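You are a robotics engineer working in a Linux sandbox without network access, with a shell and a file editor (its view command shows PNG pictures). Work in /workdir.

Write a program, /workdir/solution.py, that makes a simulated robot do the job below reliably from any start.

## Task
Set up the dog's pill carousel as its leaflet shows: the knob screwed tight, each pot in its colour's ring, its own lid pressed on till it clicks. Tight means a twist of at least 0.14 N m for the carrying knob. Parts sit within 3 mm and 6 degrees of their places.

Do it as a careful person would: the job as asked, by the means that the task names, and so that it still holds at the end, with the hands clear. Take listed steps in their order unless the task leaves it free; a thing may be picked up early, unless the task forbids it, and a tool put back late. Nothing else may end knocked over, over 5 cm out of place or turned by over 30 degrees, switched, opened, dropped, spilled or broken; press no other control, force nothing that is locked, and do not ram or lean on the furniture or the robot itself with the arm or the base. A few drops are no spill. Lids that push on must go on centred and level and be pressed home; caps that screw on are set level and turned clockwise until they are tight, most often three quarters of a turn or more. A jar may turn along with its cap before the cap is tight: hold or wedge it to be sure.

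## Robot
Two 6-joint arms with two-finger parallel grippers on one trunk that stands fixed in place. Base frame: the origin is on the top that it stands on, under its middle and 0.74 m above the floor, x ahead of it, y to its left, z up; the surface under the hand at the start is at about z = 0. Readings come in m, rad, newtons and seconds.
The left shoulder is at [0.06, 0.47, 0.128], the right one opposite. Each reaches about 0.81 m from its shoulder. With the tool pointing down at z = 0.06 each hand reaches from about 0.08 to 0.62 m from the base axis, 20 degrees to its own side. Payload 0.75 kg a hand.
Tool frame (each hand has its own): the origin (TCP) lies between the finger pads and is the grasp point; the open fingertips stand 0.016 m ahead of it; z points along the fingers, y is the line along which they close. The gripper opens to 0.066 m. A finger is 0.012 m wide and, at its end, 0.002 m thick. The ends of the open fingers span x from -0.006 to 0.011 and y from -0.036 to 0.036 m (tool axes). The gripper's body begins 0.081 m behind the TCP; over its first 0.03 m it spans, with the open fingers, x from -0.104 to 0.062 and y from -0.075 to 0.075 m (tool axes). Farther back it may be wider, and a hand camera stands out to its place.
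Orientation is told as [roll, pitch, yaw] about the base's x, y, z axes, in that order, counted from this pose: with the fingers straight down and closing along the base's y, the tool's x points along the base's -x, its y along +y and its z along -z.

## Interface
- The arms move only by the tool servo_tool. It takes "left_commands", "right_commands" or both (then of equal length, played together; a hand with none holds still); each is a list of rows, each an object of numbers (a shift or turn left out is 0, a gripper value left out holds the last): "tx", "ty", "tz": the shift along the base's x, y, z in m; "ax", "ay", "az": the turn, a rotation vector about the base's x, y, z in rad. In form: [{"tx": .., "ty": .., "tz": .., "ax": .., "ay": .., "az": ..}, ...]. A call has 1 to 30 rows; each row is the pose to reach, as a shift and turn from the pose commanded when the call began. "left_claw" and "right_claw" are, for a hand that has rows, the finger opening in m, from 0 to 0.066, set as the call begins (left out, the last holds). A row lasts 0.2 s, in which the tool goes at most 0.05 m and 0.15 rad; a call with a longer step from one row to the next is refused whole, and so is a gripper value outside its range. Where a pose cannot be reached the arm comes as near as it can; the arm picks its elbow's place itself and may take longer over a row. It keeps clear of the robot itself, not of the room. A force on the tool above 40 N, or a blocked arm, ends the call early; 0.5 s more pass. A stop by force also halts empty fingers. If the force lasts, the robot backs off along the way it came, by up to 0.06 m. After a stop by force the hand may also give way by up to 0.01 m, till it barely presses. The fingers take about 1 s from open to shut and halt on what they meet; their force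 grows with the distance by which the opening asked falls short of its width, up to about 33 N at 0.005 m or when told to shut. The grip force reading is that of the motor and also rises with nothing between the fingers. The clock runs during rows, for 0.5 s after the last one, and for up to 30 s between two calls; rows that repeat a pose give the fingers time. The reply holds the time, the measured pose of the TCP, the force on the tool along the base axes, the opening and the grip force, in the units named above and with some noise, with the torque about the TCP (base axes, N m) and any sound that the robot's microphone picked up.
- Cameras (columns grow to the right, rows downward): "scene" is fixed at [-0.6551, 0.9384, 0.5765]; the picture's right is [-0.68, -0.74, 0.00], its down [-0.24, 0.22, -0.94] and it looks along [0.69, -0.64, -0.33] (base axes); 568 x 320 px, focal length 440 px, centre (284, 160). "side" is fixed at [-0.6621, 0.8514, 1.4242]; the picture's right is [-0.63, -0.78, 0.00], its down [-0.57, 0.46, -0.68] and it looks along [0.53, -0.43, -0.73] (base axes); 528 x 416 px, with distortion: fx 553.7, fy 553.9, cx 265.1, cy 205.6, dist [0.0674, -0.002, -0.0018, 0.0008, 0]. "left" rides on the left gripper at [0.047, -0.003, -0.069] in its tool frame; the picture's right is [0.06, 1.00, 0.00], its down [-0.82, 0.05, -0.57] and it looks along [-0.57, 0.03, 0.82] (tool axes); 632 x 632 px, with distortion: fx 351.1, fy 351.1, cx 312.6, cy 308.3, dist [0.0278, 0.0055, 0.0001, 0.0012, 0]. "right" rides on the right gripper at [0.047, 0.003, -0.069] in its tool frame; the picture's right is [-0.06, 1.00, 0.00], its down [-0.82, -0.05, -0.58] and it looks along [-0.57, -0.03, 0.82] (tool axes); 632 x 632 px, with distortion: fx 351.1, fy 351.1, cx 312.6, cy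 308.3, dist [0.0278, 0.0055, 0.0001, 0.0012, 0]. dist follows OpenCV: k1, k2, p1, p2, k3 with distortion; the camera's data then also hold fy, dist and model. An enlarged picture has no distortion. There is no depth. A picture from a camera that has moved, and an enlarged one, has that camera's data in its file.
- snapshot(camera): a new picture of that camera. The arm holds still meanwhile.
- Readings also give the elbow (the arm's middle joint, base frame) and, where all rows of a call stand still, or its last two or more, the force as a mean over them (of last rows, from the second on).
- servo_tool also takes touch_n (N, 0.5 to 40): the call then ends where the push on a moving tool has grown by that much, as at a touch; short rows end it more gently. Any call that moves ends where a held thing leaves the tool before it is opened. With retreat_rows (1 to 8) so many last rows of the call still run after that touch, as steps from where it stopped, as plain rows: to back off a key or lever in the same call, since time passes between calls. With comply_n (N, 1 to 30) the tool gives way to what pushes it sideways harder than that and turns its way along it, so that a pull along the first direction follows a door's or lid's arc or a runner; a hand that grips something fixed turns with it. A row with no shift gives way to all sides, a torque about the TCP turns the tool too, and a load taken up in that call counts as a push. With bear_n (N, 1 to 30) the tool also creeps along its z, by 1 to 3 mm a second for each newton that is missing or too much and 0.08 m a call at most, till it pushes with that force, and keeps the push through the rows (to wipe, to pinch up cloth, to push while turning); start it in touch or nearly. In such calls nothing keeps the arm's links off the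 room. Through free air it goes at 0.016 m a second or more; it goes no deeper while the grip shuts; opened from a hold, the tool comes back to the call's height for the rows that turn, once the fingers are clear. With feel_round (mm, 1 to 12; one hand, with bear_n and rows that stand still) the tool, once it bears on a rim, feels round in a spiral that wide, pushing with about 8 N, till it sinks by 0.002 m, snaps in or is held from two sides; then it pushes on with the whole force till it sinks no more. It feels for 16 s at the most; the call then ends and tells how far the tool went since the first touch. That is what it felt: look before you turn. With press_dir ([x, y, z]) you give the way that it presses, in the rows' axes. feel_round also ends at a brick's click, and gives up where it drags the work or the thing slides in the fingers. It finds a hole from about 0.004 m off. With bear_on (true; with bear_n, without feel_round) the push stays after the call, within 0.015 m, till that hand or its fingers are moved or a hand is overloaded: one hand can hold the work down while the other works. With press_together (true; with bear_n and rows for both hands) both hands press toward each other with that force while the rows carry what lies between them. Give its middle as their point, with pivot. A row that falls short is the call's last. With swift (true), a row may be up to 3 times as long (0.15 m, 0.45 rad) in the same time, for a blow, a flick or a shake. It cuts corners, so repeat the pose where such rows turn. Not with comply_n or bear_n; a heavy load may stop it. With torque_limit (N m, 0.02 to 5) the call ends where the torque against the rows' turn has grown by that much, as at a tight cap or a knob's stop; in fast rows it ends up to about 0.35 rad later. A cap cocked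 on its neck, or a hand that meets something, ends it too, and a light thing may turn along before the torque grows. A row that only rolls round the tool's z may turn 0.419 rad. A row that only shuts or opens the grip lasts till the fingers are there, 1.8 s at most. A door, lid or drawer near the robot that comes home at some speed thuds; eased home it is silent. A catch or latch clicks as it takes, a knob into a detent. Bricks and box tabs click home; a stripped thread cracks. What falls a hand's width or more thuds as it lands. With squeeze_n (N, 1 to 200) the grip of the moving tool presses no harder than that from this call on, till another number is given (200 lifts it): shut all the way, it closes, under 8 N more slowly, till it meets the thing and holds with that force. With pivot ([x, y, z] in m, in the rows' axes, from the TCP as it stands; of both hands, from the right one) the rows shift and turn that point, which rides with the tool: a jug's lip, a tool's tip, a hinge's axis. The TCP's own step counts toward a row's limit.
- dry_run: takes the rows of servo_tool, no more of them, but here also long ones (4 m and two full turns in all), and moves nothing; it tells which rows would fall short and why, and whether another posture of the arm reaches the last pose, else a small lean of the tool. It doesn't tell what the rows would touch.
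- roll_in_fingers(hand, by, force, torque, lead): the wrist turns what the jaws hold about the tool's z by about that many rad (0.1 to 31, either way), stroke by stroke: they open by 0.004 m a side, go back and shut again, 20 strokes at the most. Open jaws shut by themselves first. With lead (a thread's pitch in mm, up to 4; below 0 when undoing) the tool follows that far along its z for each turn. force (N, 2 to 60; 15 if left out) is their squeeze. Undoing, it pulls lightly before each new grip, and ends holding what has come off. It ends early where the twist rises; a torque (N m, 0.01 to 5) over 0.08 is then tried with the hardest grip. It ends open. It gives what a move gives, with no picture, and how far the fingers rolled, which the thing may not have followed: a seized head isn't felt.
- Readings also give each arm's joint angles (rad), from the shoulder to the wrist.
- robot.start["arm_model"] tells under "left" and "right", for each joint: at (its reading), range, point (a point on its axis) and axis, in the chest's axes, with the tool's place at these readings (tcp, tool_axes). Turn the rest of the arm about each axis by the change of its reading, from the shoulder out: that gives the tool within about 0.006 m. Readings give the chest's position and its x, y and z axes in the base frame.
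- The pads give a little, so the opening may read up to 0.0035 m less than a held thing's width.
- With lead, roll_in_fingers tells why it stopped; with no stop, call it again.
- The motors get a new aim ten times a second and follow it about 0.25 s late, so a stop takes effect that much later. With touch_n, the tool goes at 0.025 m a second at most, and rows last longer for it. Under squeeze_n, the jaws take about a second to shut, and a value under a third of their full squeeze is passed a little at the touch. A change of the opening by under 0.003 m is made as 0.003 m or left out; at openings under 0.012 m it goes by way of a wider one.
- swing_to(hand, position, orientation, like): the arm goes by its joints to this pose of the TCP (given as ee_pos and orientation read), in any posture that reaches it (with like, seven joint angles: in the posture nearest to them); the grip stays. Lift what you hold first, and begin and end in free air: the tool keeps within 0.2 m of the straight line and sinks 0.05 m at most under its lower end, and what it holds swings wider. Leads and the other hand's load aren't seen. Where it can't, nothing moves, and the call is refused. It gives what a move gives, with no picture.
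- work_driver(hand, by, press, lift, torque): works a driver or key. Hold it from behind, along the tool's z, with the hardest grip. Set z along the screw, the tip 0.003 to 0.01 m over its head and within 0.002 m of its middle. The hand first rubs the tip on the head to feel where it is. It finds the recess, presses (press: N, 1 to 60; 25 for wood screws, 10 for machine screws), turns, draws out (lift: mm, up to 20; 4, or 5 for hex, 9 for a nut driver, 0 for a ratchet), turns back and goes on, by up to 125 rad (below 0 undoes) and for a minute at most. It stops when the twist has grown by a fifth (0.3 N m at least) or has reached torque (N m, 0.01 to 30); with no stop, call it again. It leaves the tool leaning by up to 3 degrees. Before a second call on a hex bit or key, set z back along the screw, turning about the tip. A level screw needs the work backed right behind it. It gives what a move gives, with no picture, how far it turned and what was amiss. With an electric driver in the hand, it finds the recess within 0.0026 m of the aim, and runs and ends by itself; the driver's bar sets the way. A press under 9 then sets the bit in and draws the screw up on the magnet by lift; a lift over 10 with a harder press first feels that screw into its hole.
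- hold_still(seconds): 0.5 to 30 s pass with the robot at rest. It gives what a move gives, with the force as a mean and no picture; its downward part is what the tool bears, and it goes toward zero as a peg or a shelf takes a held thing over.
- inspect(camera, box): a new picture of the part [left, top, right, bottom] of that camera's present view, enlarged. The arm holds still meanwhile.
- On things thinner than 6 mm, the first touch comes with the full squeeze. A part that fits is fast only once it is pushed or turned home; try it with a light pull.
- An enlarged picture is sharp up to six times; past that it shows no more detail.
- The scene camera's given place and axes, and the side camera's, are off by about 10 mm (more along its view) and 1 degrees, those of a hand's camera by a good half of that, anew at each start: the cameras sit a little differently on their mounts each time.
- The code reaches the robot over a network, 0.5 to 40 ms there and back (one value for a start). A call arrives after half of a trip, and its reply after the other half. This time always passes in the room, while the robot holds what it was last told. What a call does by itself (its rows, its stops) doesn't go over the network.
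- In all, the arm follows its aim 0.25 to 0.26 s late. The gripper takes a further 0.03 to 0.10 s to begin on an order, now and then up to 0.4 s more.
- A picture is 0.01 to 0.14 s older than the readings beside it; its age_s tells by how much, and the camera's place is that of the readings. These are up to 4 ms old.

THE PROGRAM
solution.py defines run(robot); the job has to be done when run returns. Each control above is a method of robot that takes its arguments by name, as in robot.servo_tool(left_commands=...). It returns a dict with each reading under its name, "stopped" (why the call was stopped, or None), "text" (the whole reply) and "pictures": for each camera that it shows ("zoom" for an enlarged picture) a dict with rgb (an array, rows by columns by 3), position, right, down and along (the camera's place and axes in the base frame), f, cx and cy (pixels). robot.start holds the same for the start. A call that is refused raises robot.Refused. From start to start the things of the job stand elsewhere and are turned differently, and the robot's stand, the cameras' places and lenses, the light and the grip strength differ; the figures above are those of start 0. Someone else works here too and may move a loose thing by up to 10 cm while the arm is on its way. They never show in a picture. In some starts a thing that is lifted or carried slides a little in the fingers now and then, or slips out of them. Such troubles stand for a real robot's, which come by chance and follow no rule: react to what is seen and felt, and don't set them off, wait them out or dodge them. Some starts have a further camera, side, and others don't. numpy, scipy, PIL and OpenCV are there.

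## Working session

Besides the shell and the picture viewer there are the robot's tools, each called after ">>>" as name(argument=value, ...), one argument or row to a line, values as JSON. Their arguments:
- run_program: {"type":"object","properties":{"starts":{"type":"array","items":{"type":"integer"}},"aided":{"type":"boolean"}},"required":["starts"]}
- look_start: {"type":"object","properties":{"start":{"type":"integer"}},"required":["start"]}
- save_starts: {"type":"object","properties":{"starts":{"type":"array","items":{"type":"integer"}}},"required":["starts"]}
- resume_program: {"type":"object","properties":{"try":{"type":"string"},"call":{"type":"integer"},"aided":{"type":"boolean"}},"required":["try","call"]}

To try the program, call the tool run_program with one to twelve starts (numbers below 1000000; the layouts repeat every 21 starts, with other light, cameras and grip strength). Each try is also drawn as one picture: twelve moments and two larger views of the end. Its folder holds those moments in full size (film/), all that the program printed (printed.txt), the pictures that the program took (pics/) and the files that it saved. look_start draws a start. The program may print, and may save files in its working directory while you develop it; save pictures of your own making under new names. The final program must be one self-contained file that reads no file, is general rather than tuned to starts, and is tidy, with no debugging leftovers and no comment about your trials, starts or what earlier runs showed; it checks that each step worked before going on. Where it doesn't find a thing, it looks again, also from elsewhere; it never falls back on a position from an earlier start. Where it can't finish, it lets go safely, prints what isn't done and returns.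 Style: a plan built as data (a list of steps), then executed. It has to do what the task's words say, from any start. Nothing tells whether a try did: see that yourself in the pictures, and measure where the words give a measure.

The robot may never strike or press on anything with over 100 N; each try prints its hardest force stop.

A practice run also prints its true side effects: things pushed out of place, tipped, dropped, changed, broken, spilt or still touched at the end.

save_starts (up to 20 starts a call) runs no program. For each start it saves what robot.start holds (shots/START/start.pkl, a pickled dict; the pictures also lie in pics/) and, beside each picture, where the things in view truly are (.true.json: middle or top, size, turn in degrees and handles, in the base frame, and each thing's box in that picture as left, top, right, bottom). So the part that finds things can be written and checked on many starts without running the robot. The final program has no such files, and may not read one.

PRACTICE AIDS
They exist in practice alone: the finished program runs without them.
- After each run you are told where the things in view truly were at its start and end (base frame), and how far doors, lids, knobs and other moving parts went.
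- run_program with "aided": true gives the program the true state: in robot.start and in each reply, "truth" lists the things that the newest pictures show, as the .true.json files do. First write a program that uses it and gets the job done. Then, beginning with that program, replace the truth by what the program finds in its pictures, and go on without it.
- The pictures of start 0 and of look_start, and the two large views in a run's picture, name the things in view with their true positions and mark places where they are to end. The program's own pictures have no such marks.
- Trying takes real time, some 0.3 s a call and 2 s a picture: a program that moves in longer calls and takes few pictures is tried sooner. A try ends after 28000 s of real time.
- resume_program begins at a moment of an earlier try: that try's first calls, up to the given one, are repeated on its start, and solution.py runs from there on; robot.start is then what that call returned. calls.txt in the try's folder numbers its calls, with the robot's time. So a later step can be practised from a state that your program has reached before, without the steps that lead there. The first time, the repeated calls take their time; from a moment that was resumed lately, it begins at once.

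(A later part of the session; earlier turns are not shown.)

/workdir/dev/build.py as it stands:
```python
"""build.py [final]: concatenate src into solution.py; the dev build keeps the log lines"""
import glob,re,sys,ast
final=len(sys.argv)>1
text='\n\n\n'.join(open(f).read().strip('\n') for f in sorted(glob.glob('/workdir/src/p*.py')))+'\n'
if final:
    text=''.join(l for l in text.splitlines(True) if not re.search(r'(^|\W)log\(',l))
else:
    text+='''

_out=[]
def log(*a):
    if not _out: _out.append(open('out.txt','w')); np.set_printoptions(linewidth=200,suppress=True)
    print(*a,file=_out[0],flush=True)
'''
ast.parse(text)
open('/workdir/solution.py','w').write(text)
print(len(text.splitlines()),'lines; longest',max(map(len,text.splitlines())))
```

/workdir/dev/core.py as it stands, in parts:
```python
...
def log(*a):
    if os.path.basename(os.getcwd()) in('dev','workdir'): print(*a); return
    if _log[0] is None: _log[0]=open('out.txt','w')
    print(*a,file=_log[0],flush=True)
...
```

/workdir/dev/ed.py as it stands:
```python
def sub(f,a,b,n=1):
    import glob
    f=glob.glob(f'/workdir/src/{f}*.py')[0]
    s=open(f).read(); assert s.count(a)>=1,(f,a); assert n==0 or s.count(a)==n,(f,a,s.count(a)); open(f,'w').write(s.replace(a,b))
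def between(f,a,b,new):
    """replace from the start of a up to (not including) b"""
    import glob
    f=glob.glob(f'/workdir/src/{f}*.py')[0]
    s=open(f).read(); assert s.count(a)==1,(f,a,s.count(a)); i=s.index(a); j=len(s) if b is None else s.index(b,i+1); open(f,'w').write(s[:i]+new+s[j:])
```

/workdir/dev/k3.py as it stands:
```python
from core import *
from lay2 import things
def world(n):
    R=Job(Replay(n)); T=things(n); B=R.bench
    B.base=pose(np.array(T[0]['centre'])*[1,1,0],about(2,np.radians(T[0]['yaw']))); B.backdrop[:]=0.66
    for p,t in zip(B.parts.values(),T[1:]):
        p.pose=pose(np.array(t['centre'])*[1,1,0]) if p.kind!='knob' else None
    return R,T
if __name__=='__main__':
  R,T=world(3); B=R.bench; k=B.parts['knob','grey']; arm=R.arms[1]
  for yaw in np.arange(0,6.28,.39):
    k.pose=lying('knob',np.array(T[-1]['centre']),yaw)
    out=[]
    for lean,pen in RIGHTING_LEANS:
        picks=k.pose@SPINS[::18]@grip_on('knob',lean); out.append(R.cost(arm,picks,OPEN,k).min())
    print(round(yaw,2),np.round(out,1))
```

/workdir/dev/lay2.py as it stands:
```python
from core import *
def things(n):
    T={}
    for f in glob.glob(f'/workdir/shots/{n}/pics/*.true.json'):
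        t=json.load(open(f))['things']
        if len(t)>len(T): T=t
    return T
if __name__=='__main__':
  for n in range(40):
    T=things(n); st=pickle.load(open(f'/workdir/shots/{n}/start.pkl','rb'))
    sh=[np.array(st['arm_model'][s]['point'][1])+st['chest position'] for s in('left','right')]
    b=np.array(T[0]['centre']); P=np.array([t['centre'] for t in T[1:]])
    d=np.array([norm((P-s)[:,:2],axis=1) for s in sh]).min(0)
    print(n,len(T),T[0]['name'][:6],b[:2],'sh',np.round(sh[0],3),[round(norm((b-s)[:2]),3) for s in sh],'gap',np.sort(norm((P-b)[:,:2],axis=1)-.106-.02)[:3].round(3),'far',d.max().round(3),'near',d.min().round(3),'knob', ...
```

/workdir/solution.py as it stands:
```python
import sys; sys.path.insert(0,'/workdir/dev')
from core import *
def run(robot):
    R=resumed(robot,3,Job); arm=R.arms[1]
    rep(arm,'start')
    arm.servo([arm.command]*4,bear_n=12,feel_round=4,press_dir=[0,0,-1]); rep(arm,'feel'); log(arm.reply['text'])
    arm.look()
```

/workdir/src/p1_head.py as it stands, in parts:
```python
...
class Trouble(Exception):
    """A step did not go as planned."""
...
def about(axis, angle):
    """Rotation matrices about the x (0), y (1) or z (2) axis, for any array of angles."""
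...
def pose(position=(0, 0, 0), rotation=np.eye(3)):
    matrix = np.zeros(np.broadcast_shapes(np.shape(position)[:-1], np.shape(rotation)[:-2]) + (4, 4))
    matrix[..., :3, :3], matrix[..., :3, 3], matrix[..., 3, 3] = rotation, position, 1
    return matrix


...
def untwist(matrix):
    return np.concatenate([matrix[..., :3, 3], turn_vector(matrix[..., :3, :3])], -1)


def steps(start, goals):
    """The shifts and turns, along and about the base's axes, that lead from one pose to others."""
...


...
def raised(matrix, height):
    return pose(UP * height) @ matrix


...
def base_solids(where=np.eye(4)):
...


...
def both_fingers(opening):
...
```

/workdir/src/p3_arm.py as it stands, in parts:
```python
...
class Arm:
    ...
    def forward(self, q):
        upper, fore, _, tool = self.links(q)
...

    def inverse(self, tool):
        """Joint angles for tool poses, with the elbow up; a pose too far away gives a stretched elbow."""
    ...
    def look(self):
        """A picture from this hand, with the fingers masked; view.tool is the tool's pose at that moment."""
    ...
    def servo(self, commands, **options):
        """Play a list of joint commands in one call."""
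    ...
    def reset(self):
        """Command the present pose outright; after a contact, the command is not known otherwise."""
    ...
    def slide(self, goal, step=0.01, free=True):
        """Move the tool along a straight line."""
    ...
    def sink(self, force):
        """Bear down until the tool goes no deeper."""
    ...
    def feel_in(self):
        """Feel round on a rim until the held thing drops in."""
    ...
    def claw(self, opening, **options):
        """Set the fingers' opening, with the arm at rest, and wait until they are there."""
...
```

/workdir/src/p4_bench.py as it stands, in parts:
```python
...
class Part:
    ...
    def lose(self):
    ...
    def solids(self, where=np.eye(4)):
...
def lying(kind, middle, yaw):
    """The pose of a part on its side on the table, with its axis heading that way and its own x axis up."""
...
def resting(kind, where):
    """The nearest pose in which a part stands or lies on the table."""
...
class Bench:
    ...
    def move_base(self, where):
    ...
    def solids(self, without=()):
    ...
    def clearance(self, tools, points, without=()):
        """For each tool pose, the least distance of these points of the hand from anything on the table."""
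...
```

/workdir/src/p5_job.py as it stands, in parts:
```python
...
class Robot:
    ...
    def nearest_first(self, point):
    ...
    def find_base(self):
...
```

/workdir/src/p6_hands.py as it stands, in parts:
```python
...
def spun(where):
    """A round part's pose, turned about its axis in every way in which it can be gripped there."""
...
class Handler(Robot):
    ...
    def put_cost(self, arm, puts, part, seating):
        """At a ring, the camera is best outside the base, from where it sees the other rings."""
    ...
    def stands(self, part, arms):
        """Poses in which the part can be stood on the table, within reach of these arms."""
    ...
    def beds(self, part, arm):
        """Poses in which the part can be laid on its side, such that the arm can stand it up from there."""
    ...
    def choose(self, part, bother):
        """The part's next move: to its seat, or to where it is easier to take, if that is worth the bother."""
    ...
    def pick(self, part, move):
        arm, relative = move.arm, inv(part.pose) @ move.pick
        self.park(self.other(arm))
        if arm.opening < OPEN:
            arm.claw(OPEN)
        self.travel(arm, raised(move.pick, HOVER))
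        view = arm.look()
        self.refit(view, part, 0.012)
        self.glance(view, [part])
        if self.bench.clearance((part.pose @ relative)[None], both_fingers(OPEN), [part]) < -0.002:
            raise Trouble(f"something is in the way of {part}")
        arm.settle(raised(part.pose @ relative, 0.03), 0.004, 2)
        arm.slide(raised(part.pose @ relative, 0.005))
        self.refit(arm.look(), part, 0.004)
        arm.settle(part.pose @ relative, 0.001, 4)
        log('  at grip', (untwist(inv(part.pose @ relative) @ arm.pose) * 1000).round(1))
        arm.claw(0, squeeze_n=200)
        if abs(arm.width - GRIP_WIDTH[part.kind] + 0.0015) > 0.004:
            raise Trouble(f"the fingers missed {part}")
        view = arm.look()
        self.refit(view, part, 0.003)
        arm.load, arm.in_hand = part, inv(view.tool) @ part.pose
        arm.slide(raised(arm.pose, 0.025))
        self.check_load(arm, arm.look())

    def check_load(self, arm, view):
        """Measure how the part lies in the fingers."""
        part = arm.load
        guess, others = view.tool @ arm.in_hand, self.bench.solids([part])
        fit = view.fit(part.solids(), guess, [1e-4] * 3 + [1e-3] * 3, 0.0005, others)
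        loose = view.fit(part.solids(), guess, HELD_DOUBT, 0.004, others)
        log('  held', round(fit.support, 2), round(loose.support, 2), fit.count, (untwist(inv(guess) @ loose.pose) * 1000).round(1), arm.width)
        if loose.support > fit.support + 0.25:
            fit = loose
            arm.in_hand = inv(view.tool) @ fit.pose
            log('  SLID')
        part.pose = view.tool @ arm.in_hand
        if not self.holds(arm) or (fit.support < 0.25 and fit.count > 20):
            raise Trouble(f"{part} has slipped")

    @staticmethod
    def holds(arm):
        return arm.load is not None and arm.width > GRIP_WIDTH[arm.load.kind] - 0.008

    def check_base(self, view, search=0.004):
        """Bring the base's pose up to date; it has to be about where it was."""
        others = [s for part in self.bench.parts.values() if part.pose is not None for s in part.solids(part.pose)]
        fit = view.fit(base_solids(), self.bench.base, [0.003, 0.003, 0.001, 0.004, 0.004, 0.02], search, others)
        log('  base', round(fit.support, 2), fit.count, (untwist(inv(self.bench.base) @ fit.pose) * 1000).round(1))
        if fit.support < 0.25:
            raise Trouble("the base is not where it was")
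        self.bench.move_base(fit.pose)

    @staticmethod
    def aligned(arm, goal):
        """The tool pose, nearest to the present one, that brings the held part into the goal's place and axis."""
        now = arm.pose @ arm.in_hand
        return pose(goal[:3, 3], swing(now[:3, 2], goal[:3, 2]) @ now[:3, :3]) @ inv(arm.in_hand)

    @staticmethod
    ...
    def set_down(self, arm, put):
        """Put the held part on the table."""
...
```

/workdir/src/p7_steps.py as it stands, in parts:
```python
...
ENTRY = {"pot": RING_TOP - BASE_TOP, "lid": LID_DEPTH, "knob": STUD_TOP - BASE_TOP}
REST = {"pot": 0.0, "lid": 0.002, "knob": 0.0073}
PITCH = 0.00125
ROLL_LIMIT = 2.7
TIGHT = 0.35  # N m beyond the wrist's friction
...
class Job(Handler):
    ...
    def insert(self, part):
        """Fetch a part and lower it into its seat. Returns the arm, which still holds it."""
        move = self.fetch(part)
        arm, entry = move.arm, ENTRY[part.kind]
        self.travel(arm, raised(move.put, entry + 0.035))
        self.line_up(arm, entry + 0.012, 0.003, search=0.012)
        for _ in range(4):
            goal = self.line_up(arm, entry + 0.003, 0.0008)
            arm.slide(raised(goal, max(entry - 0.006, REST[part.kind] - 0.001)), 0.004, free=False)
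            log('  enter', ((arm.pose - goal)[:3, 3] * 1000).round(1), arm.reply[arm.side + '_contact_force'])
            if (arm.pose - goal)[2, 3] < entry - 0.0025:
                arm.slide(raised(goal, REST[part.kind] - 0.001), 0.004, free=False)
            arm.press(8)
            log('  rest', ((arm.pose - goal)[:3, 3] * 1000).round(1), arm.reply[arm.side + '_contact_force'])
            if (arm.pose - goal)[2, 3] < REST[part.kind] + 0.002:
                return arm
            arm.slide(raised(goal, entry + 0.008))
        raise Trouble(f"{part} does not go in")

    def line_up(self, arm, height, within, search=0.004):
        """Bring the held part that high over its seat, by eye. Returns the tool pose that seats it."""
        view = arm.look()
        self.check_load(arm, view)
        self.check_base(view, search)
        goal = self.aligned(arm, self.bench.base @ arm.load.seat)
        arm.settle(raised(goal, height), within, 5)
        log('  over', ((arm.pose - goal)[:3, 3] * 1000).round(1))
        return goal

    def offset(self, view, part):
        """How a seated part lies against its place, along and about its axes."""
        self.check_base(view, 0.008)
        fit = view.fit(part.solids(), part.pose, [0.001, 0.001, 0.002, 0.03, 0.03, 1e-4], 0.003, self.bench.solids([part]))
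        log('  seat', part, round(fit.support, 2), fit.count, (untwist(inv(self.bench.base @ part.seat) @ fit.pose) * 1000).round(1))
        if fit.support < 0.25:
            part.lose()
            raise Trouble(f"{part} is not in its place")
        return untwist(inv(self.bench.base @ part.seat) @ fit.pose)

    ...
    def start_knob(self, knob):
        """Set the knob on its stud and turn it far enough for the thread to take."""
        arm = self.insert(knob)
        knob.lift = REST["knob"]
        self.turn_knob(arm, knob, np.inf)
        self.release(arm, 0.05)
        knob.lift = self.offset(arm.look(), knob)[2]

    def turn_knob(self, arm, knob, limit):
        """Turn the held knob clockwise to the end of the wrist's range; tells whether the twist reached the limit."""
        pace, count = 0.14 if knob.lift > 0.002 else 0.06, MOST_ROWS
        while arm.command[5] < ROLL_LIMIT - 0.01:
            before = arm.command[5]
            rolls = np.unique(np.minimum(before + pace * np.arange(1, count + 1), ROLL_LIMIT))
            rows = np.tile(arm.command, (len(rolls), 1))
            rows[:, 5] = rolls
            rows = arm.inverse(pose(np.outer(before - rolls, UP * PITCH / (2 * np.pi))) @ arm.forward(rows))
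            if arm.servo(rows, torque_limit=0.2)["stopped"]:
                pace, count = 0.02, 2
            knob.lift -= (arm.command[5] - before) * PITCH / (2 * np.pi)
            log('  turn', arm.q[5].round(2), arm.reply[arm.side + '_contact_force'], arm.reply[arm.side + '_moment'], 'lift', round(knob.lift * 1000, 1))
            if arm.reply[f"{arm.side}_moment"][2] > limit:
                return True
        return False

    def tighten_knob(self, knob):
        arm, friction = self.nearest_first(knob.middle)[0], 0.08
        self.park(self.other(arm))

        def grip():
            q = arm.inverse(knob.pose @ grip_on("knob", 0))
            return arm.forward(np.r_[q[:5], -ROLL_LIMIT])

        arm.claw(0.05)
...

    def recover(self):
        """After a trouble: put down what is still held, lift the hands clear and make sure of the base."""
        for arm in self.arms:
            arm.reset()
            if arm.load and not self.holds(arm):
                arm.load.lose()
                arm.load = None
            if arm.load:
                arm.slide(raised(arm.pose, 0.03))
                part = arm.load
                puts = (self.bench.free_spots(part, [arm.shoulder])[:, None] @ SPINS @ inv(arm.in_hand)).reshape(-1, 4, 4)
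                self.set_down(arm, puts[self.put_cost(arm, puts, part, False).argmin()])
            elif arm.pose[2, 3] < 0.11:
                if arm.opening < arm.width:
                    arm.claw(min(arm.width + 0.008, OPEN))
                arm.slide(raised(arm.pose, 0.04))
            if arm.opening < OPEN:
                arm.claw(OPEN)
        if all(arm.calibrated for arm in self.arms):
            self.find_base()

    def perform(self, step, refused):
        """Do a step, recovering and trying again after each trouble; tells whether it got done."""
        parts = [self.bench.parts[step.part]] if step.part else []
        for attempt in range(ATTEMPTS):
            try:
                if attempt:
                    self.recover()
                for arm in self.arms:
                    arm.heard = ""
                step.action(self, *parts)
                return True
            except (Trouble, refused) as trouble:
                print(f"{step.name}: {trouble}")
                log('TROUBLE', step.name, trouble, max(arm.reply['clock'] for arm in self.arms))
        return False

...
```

```bash
cd /workdir/dev; python - <<'EOF'
from ed import *
between('p6','        if fit.support < 0.25:\n            raise Trouble("the base is not where it was")','    @staticmethod\n    def aligned','''        if fit.support < 0.3:
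            raise Trouble("the base is not where it was")
        self.bench.move_base(fit.pose)

''')
sub('p6','''        if not self.holds(arm) or (fit.support < 0.25 and fit.count > 20):''','''        if not self.holds(arm) or (fit.support < 0.15 and fit.count > 20):''')
between('p7','        for _ in range(4):\n            goal = self.line_up','    def line_up','''        for _ in range(3):
            goal = self.line_up(arm, entry + 0.003, 0.0008)
            arm.slide(raised(goal, max(entry - 0.006, rest - 0.001)), 0.004, free=False)
            log('  enter', ((arm.pose - goal)[:3, 3] * 1000).round(1), arm.reply[arm.side + '_contact_force'])
            arm.sink(7)
            log('  rest', ((arm.pose - goal)[:3, 3] * 1000).round(1), arm.reply[arm.side + '_contact_force'])
            if (arm.pose - goal)[2, 3] > rest + 0.0015:
                arm.feel_in()
                log('  felt', ((arm.pose - goal)[:3, 3] * 1000).round(1), arm.reply[arm.side + '_contact_force'])
                arm.sink(7)
                log('  rest', ((arm.pose - goal)[:3, 3] * 1000).round(1), arm.reply[arm.side + '_contact_force'])
            if (arm.pose - goal)[2, 3] < rest + 0.002:
                return arm
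            arm.slide(raised(arm.pose, entry + 0.008 - (arm.pose - goal)[2, 3]))
        raise Trouble(f"{part} does not go in")

''')
sub('p7','arm, entry = move.arm, ENTRY[part.kind]','arm, entry, rest = move.arm, ENTRY[part.kind], REST[part.kind]')
between('p7','    def turn_knob','    def tighten_knob','''    def turn_knob(self, arm, knob):
        """Turn the held knob clockwise to the end of the wrist's range; tells whether it got tight before that.

        Once the twist has begun to rise, it goes on in small steps and reads the twist after each.
        """
        rising, friction, strained = False, WRIST_FRICTION, 0.0
        while arm.command[5] < ROLL_LIMIT - 0.01:
            before = arm.command[5]
            pace = np.full(2, 0.008) if rising else np.full(MOST_ROWS, 0.14 if knob.lift > 0.002 else 0.06)
            rolls = np.unique(np.minimum(before + np.cumsum(pace), ROLL_LIMIT))
            rows = np.tile(arm.command, (len(rolls), 1))
            rows[:, 5] = rolls
            rows = arm.inverse(pose(np.outer(before - rolls, UP * PITCH / (2 * np.pi))) @ arm.forward(rows))
            stopped = arm.servo(rows, **({} if rising else {"torque_limit": 0.2}))["stopped"]
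            knob.lift -= (arm.command[5] - before) * PITCH / (2 * np.pi)
            log('  turn', arm.q[5].round(2), arm.reply[arm.side + '_contact_force'], arm.reply[arm.side + '_moment'], 'lift', round(knob.lift * 1000, 1))
            if rising:
                strained = strained + pace.sum() if arm.torque > friction + TIGHT else 0.0
                if arm.torque > friction + 2.5 * TIGHT or strained > 0.7:
                    return True
            rising = int(bool(stopped)) * 12 or (12 if strained else max(rising - 1, 0))
        return False

''')
EOF
grep -n "friction\|TIGHT" /workdir/src/p7_steps.py; grep '  turn' ../runs/019_start0/out.txt | sed -n '15,400p' | awk 'NR%12==0' | cut -c1-100; ls ../runs/01[4-8]*/out.txt; grep -h "M \[" ../runs/016_start0/out.txt | tail -40 | cut -c1-150
```

```text
8:TIGHT = 0.35  # N m beyond the wrist's friction
78:        rising, friction, strained = False, WRIST_FRICTION, 0.0
90:                strained = strained + pace.sum() if arm.torque > friction + TIGHT else 0.0
91:                if arm.torque > friction + 2.5 * TIGHT or strained > 0.7:
97:        arm, friction = self.nearest_first(knob.middle)[0], 0.08
110:            friction = max(friction, abs(arm.reply[f"{arm.side}_moment"][2]))
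114:            tight = self.turn_knob(arm, knob, friction + TIGHT)
  turn 0.34 [-0.7, -0.6, 1.3] [0.1, -0.01, 0.07] lift -0.3
  turn 0.39 [-0.7, -0.2, -0.1] [0.08, -0.02, -0.01] lift -0.4
  turn 0.45 [-0.3, -0.6, 0.3] [0.08, -0.02, -0.02] lift -0.4
  turn 0.53 [-0.8, -0.7, 0.0] [0.08, -0.03, 0.01] lift -0.4
  turn 0.61 [-0.8, -1.0, -0.4] [0.09, -0.03, -0.09] lift -0.4
  turn 0.7 [-0.2, 0.3, -0.2] [0.13, -0.02, 0.07] lift -0.4
  turn 0.86 [-0.3, -0.8, -0.2] [0.15, -0.06, -0.08] lift -0.4
  turn 0.93 [0.2, -0.6, 0.3] [0.11, -0.05, -0.02] lift -0.5
  turn 0.97 [0.1, -2.4, -0.3] [0.21, -0.03, 0.06] lift -0.5
  turn 1.02 [-0.2, -1.6, 0.0] [0.21, -0.04, 0.0] lift -0.5
  turn 1.07 [0.2, -1.3, 0.0] [0.16, -0.04, 0.03] lift -0.5
  turn 1.12 [0.2, -0.8, 0.4] [0.15, -0.04, 0.02] lift -0.5
  turn 1.18 [-0.7, -1.6, -0.7] [0.15, -0.04, 0.0] lift -0.5
  turn 1.24 [-0.2, -0.7, -0.3] [0.2, -0.06, 0.03] lift -0.5
  turn 1.3 [0.1, -0.3, -0.2] [0.15, -0.05, 0.01] lift -0.5
  turn 1.37 [-0.3, -0.1, 0.4] [0.14, -0.04, -0.03] lift -0.6
  turn 1.44 [0.0, -0.9, 0.4] [0.13, -0.03, 0.01] lift -0.6
  turn 1.51 [-0.1, -1.0, 0.1] [0.12, -0.01, 0.0] lift -0.6
  turn 1.58 [-0.3, 0.1, 0.1] [0.07, -0.02, -0.04] lift -0.6
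  turn 1.65 [0.7, -0.6, 0.0] [0.07, -0.02, 0.01] lift -0.6
  turn 1.72 [-0.1, 0.1, 0.5] [0.06, -0.07, -0.02] lift -0.6
  turn 1.8 [-0.5, -0.3, -0.2] [-0.01, -0.05, -0.1] lift -0.6
  turn 1.88 [-0.4, 0.1, 0.0] [0.07, -0.05, -0.05] lift -0.7
  turn 1.98 [0.8, 1.0, 0.6] [0.03, -0.06, -0.28] lift -0.7
  turn 2.09 [-0.3, 0.2, 0.2] [0.02, -0.02, -0.1] lift -0.7
../runs/014_start0/out.txt
../runs/015_start0/out.txt
../runs/016_start0/out.txt
../runs/017_start0/out.txt
../runs/018_start0/out.txt
  reset t 168.6 p [ 250.1 -152.9   95.6] F [-0.7, 0.8, 6.0] M [0.02, 0.03, 0.02] w 0.029 None {}
  roll -2.2 lag 0.005 t 170.3 p [ 250.1 -152.9   95.5] F [-0.1, -1.5, 5.4] M [0.43, 0.14, 0.08] w 0.029 None {}
  roll -2.0 lag 0.012 t 172.0 p [ 250.1 -153.    95.4] F [-0.6, -0.5, 6.2] M [0.23, 0.01, 0.11] w 0.029 None {}
  roll -1.7 lag 0.010 t 173.6 p [ 250.1 -153.1   95.3] F [0.4, -1.1, 7.9] M [0.28, -0.03, 0.09] w 0.029 None {}
  roll -1.5 lag 0.004 t 175.3 p [ 250.1 -153.1   95.2] F [0.7, -0.4, 8.0] M [0.15, -0.05, 0.07] w 0.029 None {}
  roll -1.2 lag 0.012 t 177.0 p [ 250.  -153.2   95.2] F [-0.3, 0.3, 5.2] M [0.15, 0.02, 0.05] w 0.029 None {}
  roll -1.0 lag 0.012 t 178.6 p [ 249.9 -153.3   95.1] F [0.0, -1.0, 6.5] M [0.07, 0.05, 0.09] w 0.029 None {}
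  roll -0.7 lag 0.012 t 180.3 p [ 249.9 -153.4   95. ] F [0.1, 0.6, 5.5] M [0.05, 0.09, 0.05] w 0.029 None {}
  roll -0.5 lag 0.007 t 181.9 p [ 249.8 -153.4   94.9] F [1.3, 1.8, 7.2] M [0.0, 0.39, 0.04] w 0.029 None {}
  roll -0.2 lag 0.004 t 183.6 p [ 249.8 -153.4   94.8] F [-1.5, -0.8, 4.7] M [0.14, 0.1, -0.03] w 0.029 None {}
  roll 0.0 lag 0.009 t 185.3 p [ 249.7 -153.3   94.7] F [0.7, -0.5, 5.5] M [0.2, 0.16, 0.07] w 0.029 None {}
  roll 0.3 lag 0.008 t 186.9 p [ 249.7 -153.2   94.6] F [1.2, 0.7, 7.7] M [0.2, 0.37, 0.08] w 0.029 None {}
  roll 0.5 lag 0.010 t 188.6 p [ 249.6 -153.1   94.5] F [0.5, -0.9, 4.4] M [0.25, 0.04, 0.11] w 0.029 None {}
  roll 0.8 lag 0.001 t 190.3 p [ 249.6 -153.    94.4] F [-0.3, -0.1, 2.6] M [0.5, 0.18, 0.05] w 0.029 None {}
  roll 1.0 lag 0.008 t 191.9 p [ 249.6 -152.9   94.4] F [-0.4, -0.3, 2.7] M [0.42, -0.03, 0.09] w 0.029 None {}
  roll 1.3 lag 0.006 t 193.6 p [ 249.7 -152.9   94.3] F [0.2, 0.4, 4.1] M [0.37, -0.03, 0.05] w 0.029 None {}
  roll 1.5 lag 0.006 t 195.3 p [ 249.7 -152.8   94.2] F [0.0, -1.3, 5.8] M [0.25, -0.08, 0.1] w 0.029 None {}
  roll 1.8 lag 0.007 t 196.9 p [ 249.7 -152.8   94.2] F [0.6, -0.5, 3.0] M [0.23, -0.06, 0.09] w 0.029 None {}
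  roll 2.0 lag 0.008 t 198.6 p [ 249.7 -152.8   94.1] F [0.5, -0.7, 4.6] M [0.13, 0.0, 0.09] w 0.029 None {}
  roll 2.3 lag 0.008 t 200.3 p [ 249.7 -152.9   94.1] F [0.9, -0.6, 6.0] M [0.07, 0.13, 0.08] w 0.029 None {}
  roll 2.5 lag 0.009 t 201.9 p [ 249.8 -152.9   94. ] F [1.2, 1.1, 2.8] M [0.1, 0.13, 0.15] w 0.029 None {}
```

```bash
cd /workdir/dev; python - <<'EOF'
from ed import *
between('p7','    def turn_knob','    def tighten_knob','''    @staticmethod
    def screw(arm, knob, pace, count, **options):
        """Roll the wrist clockwise in so many rows, following the thread down. Tells whether it was stopped."""
        before = arm.command[5]
        rolls = np.unique(np.minimum(before + pace * np.arange(1, count + 1), ROLL_LIMIT))
        rows = np.tile(arm.command, (len(rolls), 1))
        rows[:, 5] = rolls
        sinking = pose(np.outer(before - rolls, UP * PITCH / (2 * np.pi)))
        stopped = arm.servo(arm.inverse(sinking @ arm.forward(rows)), **options)["stopped"]
        knob.lift -= (arm.command[5] - before) * PITCH / (2 * np.pi)
        log('  turn', arm.q[5].round(2), arm.reply[arm.side + '_contact_force'], arm.reply[arm.side + '_moment'], 'lift', round(knob.lift * 1000, 1))
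        return stopped

    def stroke(self, arm, knob, friction):
        """Turn the held knob to the end of the wrist's range; tells whether it got tight before that.

        Where the twist rises, it goes on in small steps. The knob is tight when the twist is well above
        what is asked, or stays above that for so long that the base must be turning along.
        """
        while arm.command[5] < ROLL_LIMIT - 0.01:
            if self.screw(arm, knob, 0.14 if knob.lift > 0.002 else 0.06, MOST_ROWS, torque_limit=0.2):
                twists = []
                while arm.command[5] < ROLL_LIMIT - 0.01 and (len(twists) < 6 or np.median(twists[-5:]) > TIGHT):
                    self.screw(arm, knob, 0.008, 2)
                    twists.append(arm.torque - friction)
                    if twists[-1] > 2.5 * TIGHT or len(twists) > 45:
                        return True
        return False

''')
sub('p7','TIGHT = 0.35  # N m beyond the wrist\'s friction','TIGHT = 0.14')
sub('p7','self.turn_knob(arm, knob, np.inf)','self.stroke(arm, knob, WRIST_FRICTION)')
sub('p7','TIGHT = 0.14','TIGHT = 0.14\nWRIST_FRICTION = 0.08')
sub('p7','arm, friction = self.nearest_first(knob.middle)[0], 0.08','arm, frictions = self.nearest_first(knob.middle)[0], [WRIST_FRICTION]')
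sub('p7','''            friction = max(friction, abs(arm.reply[f"{arm.side}_moment"][2]))
''','''            frictions.append(abs(arm.torque))
''')
sub('p7','self.turn_knob(arm, knob, friction + TIGHT)','self.stroke(arm, knob, max(np.median(frictions), WRIST_FRICTION))')
sub('p7','''                view = arm.look()
                self.check_base(view, 0.02)
                if self.offset(view, knob)[2] > 0.002:''','''                if self.offset(arm.look(), knob)[2] > 0.002:''')
between('p6','    def check_base','    @staticmethod\n    def aligned','''    def check_base(self, view, search=0.004):
        """Bring the base's pose up to date. It may have turned a little, but has to be about where it was."""
        others = [s for part in self.bench.parts.values() if part.pose is not None for s in part.solids(part.pose)]
        fit = view.fit(base_solids(), self.bench.base, [0.003, 0.003, 0.001, 0.004, 0.004, 0.02], search, others)
        log('  base', round(fit.support, 2), fit.count, (untwist(inv(self.bench.base) @ fit.pose) * 1000).round(1))
        if fit.support < 0.4:
            guesses = self.bench.base @ pose(rotation=about(2, np.linspace(-0.6, 0.3, 7)))
            fits = [view.fit(base_solids(), guess, [0.01, 0.01, 0.001, 0.004, 0.004, 0.1], 0.012, others) for guess in guesses]
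            fit = max([fit] + fits, key=lambda option: option.support)
            log('  base again', round(fit.support, 2), fit.count, (untwist(inv(self.bench.base) @ fit.pose) * 1000).round(1))
        if fit.support < 0.28:
            raise Trouble("the base is not where it was")
        self.bench.move_base(fit.pose)

''')
between('p7','    def recover','    def perform','''    def put_aside(self, arm):
        """Put what the hand holds on open table."""
        part = arm.load
        arm.slide(raised(arm.pose, 0.03))
        goals = list(self.stands(part, [arm])) + (self.beds(part, arm) if part.kind == "knob" else [])
        puts = np.vstack([spun(goal) for goal in goals]) @ inv(arm.in_hand)
        self.set_down(arm, puts[self.put_cost(arm, puts, part, False).argmin()])

    def recover(self):
        """After a trouble: put down what is still held, lift the hands clear and make sure of the base."""
        for arm in self.arms:
            arm.reset()
            if arm.load and not self.holds(arm):
                arm.load.pose = arm.pose @ arm.in_hand
                arm.load.lose()
                arm.load = None
            if arm.load:
                self.put_aside(arm)
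            elif arm.pose[2, 3] < 0.11:
                if arm.opening < arm.width:
                    arm.claw(min(arm.width + 0.008, OPEN))
                arm.slide(raised(arm.pose, 0.04))
            if arm.opening < OPEN:
                arm.claw(OPEN)
        if all(arm.calibrated for arm in self.arms):
            self.find_base()

''')
EOF
cat > plansim.py <<'EOF'
"""walk through the plan with true positions, teleporting the parts"""
from k3 import *
import sys,io,contextlib
for n in map(int,sys.argv[1:]):
    R,T=world(n); B=R.bench; k=B.parts['knob','grey']
    k.pose=lying('knob',np.array(T[-1]['centre']),np.random.default_rng(n).uniform(0,6.28))
    out=[]; t0=time.time()
    for p in [k]+list(B.parts.values())[:14]:
        s=''
        for bother in (0.8,2,4,8):
            with contextlib.redirect_stdout(io.StringIO()): m=R.choose(p,bother)
            if not m.arm: s+='NONE'; break
            s+=m.arm.side[0].upper() if m.seating else m.arm.side[0]
            if m.seating:
                cl=B.clearance(m.put[None],both_fingers(GRIP_WIDTH[p.kind]+.005),[p])[0]
                s+=f'{m.cost:.1f}/{np.arctan2(-m.grip[0,2],-m.grip[2,2]):.2f}/{cl*1000:.0f}'.replace('/-0.00','/').replace('/0.00','/'); break
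            if m.cost>1: s+=f'({m.cost:.1f})'
            p.pose=resting(p.kind,m.put@inv(m.grip))
        p.seated=True; B.move_base(B.base); out.append(s)
    print(n,' '.join(out),round(time.time()-t0))
EOF
(python plansim.py 0 1 2 3 4 5 6 7 8 9 10 > a.txt & python plansim.py 11 12 13 14 15 16 17 18 19 20 > b.txt; wait); cat a.txt b.txt
```

```text
0 rR0.0//51 lR0.8//4 lR0.8//4 lR0.8//4 R0.8//4 R0.8//4 R1.7/-0.16/4 lR0.9//4 R0.4//5 R0.5//5 R0.5//5 R0.5//5 R0.6//5 R0.6//5 R2.0//2 5
1 rR0.0//51 lR0.8//4 R0.8//4 L1.5/-0.16/4 R1.1//4 R0.8//4 lR0.8//4 lR0.8//4 R0.4//5 R0.6//5 R1.0//4 R0.6//5 R0.5//5 R0.5//5 R1.9//2 4
2 rR0.0//51 lR0.8//4 R0.8//4 lR0.9//4 R0.9//4 R0.8//4 R1.6/-0.16/4 R0.8//4 R0.4//5 R0.6//5 R1.0//4 R0.6//5 R0.5//5 R0.5//5 R1.9//2 4
3 rR0.0//52 R0.8//4 lR0.8//4 lR0.8//4 lR0.8//4 L1.1//4 L0.8//4 L1.7/-0.16/4 R0.5//5 R0.7/-0.08/5 R0.5//5 R0.5//5 R0.5//5 R0.6//5 R2.0//2 3
4 rR0.0//51 R2.7/-0.40/4 L0.8//4 L2.9/0.32/4 lR1.5/-0.08/4 lR1.4/-0.08/4 R0.8//4 lR0.8//4 R0.7/-0.08/5 R0.6//5 R1.0//4 R0.6//5 R0.5//5 R0.5//5 R1.9//2 5
5 rL0.0//51 L1.1//4 lR0.8//4 L1.4/0.08/4 L0.8//4 L0.8//4 L1.8/-0.24/4 L0.8//4 R1.5/0.16/6 R1.3/-0.24/6 R0.5//5 R0.5//5 R0.9//5 rL0.5//5 rL1.9//2 4
6 rR0.0//51 lR0.8//4 lR0.8//4 lR1.4/-0.08/4 lR0.8//4 L0.8//4 L0.8//4 L1.6/-0.16/4 R0.5//5 R0.5//5 R0.5//5 R0.5//5 R1.1/-0.16/5 R0.6//5 R2.0//2 4
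7 rR0.0//51 lR1.1//4 lR1.1//4 R1.8/-0.24/4 L0.9//4 L0.8//4 L0.8//4 L0.8//4 R0.4//5 R0.5//5 R0.5//5 R0.5//5 R0.6//5 R1.0//4 R1.9//2 4
8 rR0.0//51 lR0.8//4 lR0.8//4 lR0.8//4 R1.2/-0.08/4 L0.8//4 L0.8//4 L0.8//4 R0.4//5 R0.5//5 R0.5//5 R0.5//5 R0.6//5 R1.0//4 R2.0//2 4
9 rL0.2//51 L0.8//4 rL0.8//4 L1.9/0.16/4 lR1.1//4 L1.5/0.08/4 L0.8//4 L0.8//4 rL0.4//5 rL0.6//5 R2.2/-0.24/5 R0.5//5 R0.5//5 L0.5//5 R2.6/0.24/2 4
10 rR0.0//51 lR0.8//4 R1.1/-0.08/4 lR1.7/-0.16/4 L0.8//4 R0.8//4 L0.8//4 L0.8//4 R0.4//5 R0.5//5 R0.5//5 R0.5//5 R0.6//5 R0.7//5 R1.9//2 4
11 rR0.0//51 L0.8//4 R2.6/-0.40/4 L0.9//4 lR0.8//4 lR0.8//4 lR0.8//4 L1.4//4 R0.4//5 R0.9/0.08/5 R0.6//5 R0.5//5 R0.5//5 R0.5//5 R1.9//2 4
12 rR0.0//51 lR0.8//4 lR0.8//4 lR0.8//4 lR0.8//4 L0.8//4 L0.8//4 R0.9//4 R0.4//5 R0.5//5 R0.5//5 R0.5//5 L0.6//5 R0.6//5 R2.0//2 4
13 rR0.0//51 lR0.8//4 lR0.8//4 lR0.8//4 lR0.8//4 R0.8//4 L0.8//4 R0.9//4 R0.4//5 R1.0/0.16/5 R0.5//5 R0.5//5 R0.6//5 R1.0//4 R2.0//2 5
14 rR0.0//51 lR0.8//4 lR0.8//4 lR0.8//4 lR0.8//4 L1.9/0.16/4 L0.8//4 L0.8//4 R0.4//5 R0.5//5 R0.5//5 R0.5//5 R0.6//5 L0.5//5 R1.9//2 5
15 rR0.0//51 lR0.8//4 lR0.8//4 lR0.8//4 L2.0/-0.24/4 R0.8//4 L0.8//4 L1.3//4 R0.5//5 R0.5//5 R0.5//5 R0.5//5 R0.6//5 R0.7//5 R2.5/0.08/2 4
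16 rrR0.0//51 lR0.8//4 L1.3/-0.08/4 L1.5/-0.16/4 R1.6/0.08/4 lR0.8//4 lR0.8//4 lR0.8//4 R0.4//5 R0.6//5 R1.0//5 R1.0/0.08/5 R0.5//5 R0.5//5 R1.9//2 4
17 rR0.0//51 lR1.1//4 lR1.1//4 lR1.1//4 lR1.1//4 L0.8//4 L0.8//4 L0.8//4 R0.5//5 R0.5//5 R0.5//5 R0.5//5 R0.6//5 R0.6//5 R2.0//2 4
18 rR0.9//51 lR0.8//4 L1.7/-0.16/4 L2.2/-0.32/4 lR2.7/0.24/4 lR1.9/0.16/4 lR0.8//4 lR0.8//4 R0.4//5 R1.2/0.16/5 R2.2/0.32/4 R2.7/0.32/4 R1.8/-0.32/6 R0.5//5 R1.9//2 5
19 rl(1.6)L0.0//51 L0.8//4 L1.1//4 L1.2//4 L0.8//4 L0.8//4 L0.8//4 L0.8//4 R0.4//5 R0.5//5 R0.5//5 R0.5//5 R0.6//5 R1.0//4 R2.0//2 3
20 rR0.4//51 lR2.0/0.24/4 lR1.0//4 lR0.8//4 lR0.8//4 R1.5/-0.16/4 L1.7/-0.16/4 L2.6/-0.32/4 R1.6/0.24/5 R0.8//5 R0.5//5 R0.5//5 R0.5//5 R1.1/0.16/6 R3.1/0.24/2 4
```

```bash
cd /workdir; python dev/build.py; python -c "import solution"; (nohup sh -c 'for i in $(seq 1 40); do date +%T; top -bn1 | sed -n "3,4p;8,14p"; sleep 120; done' > dev/top.txt 2>&1 &)
```

```text
1557 lines; longest 325
```

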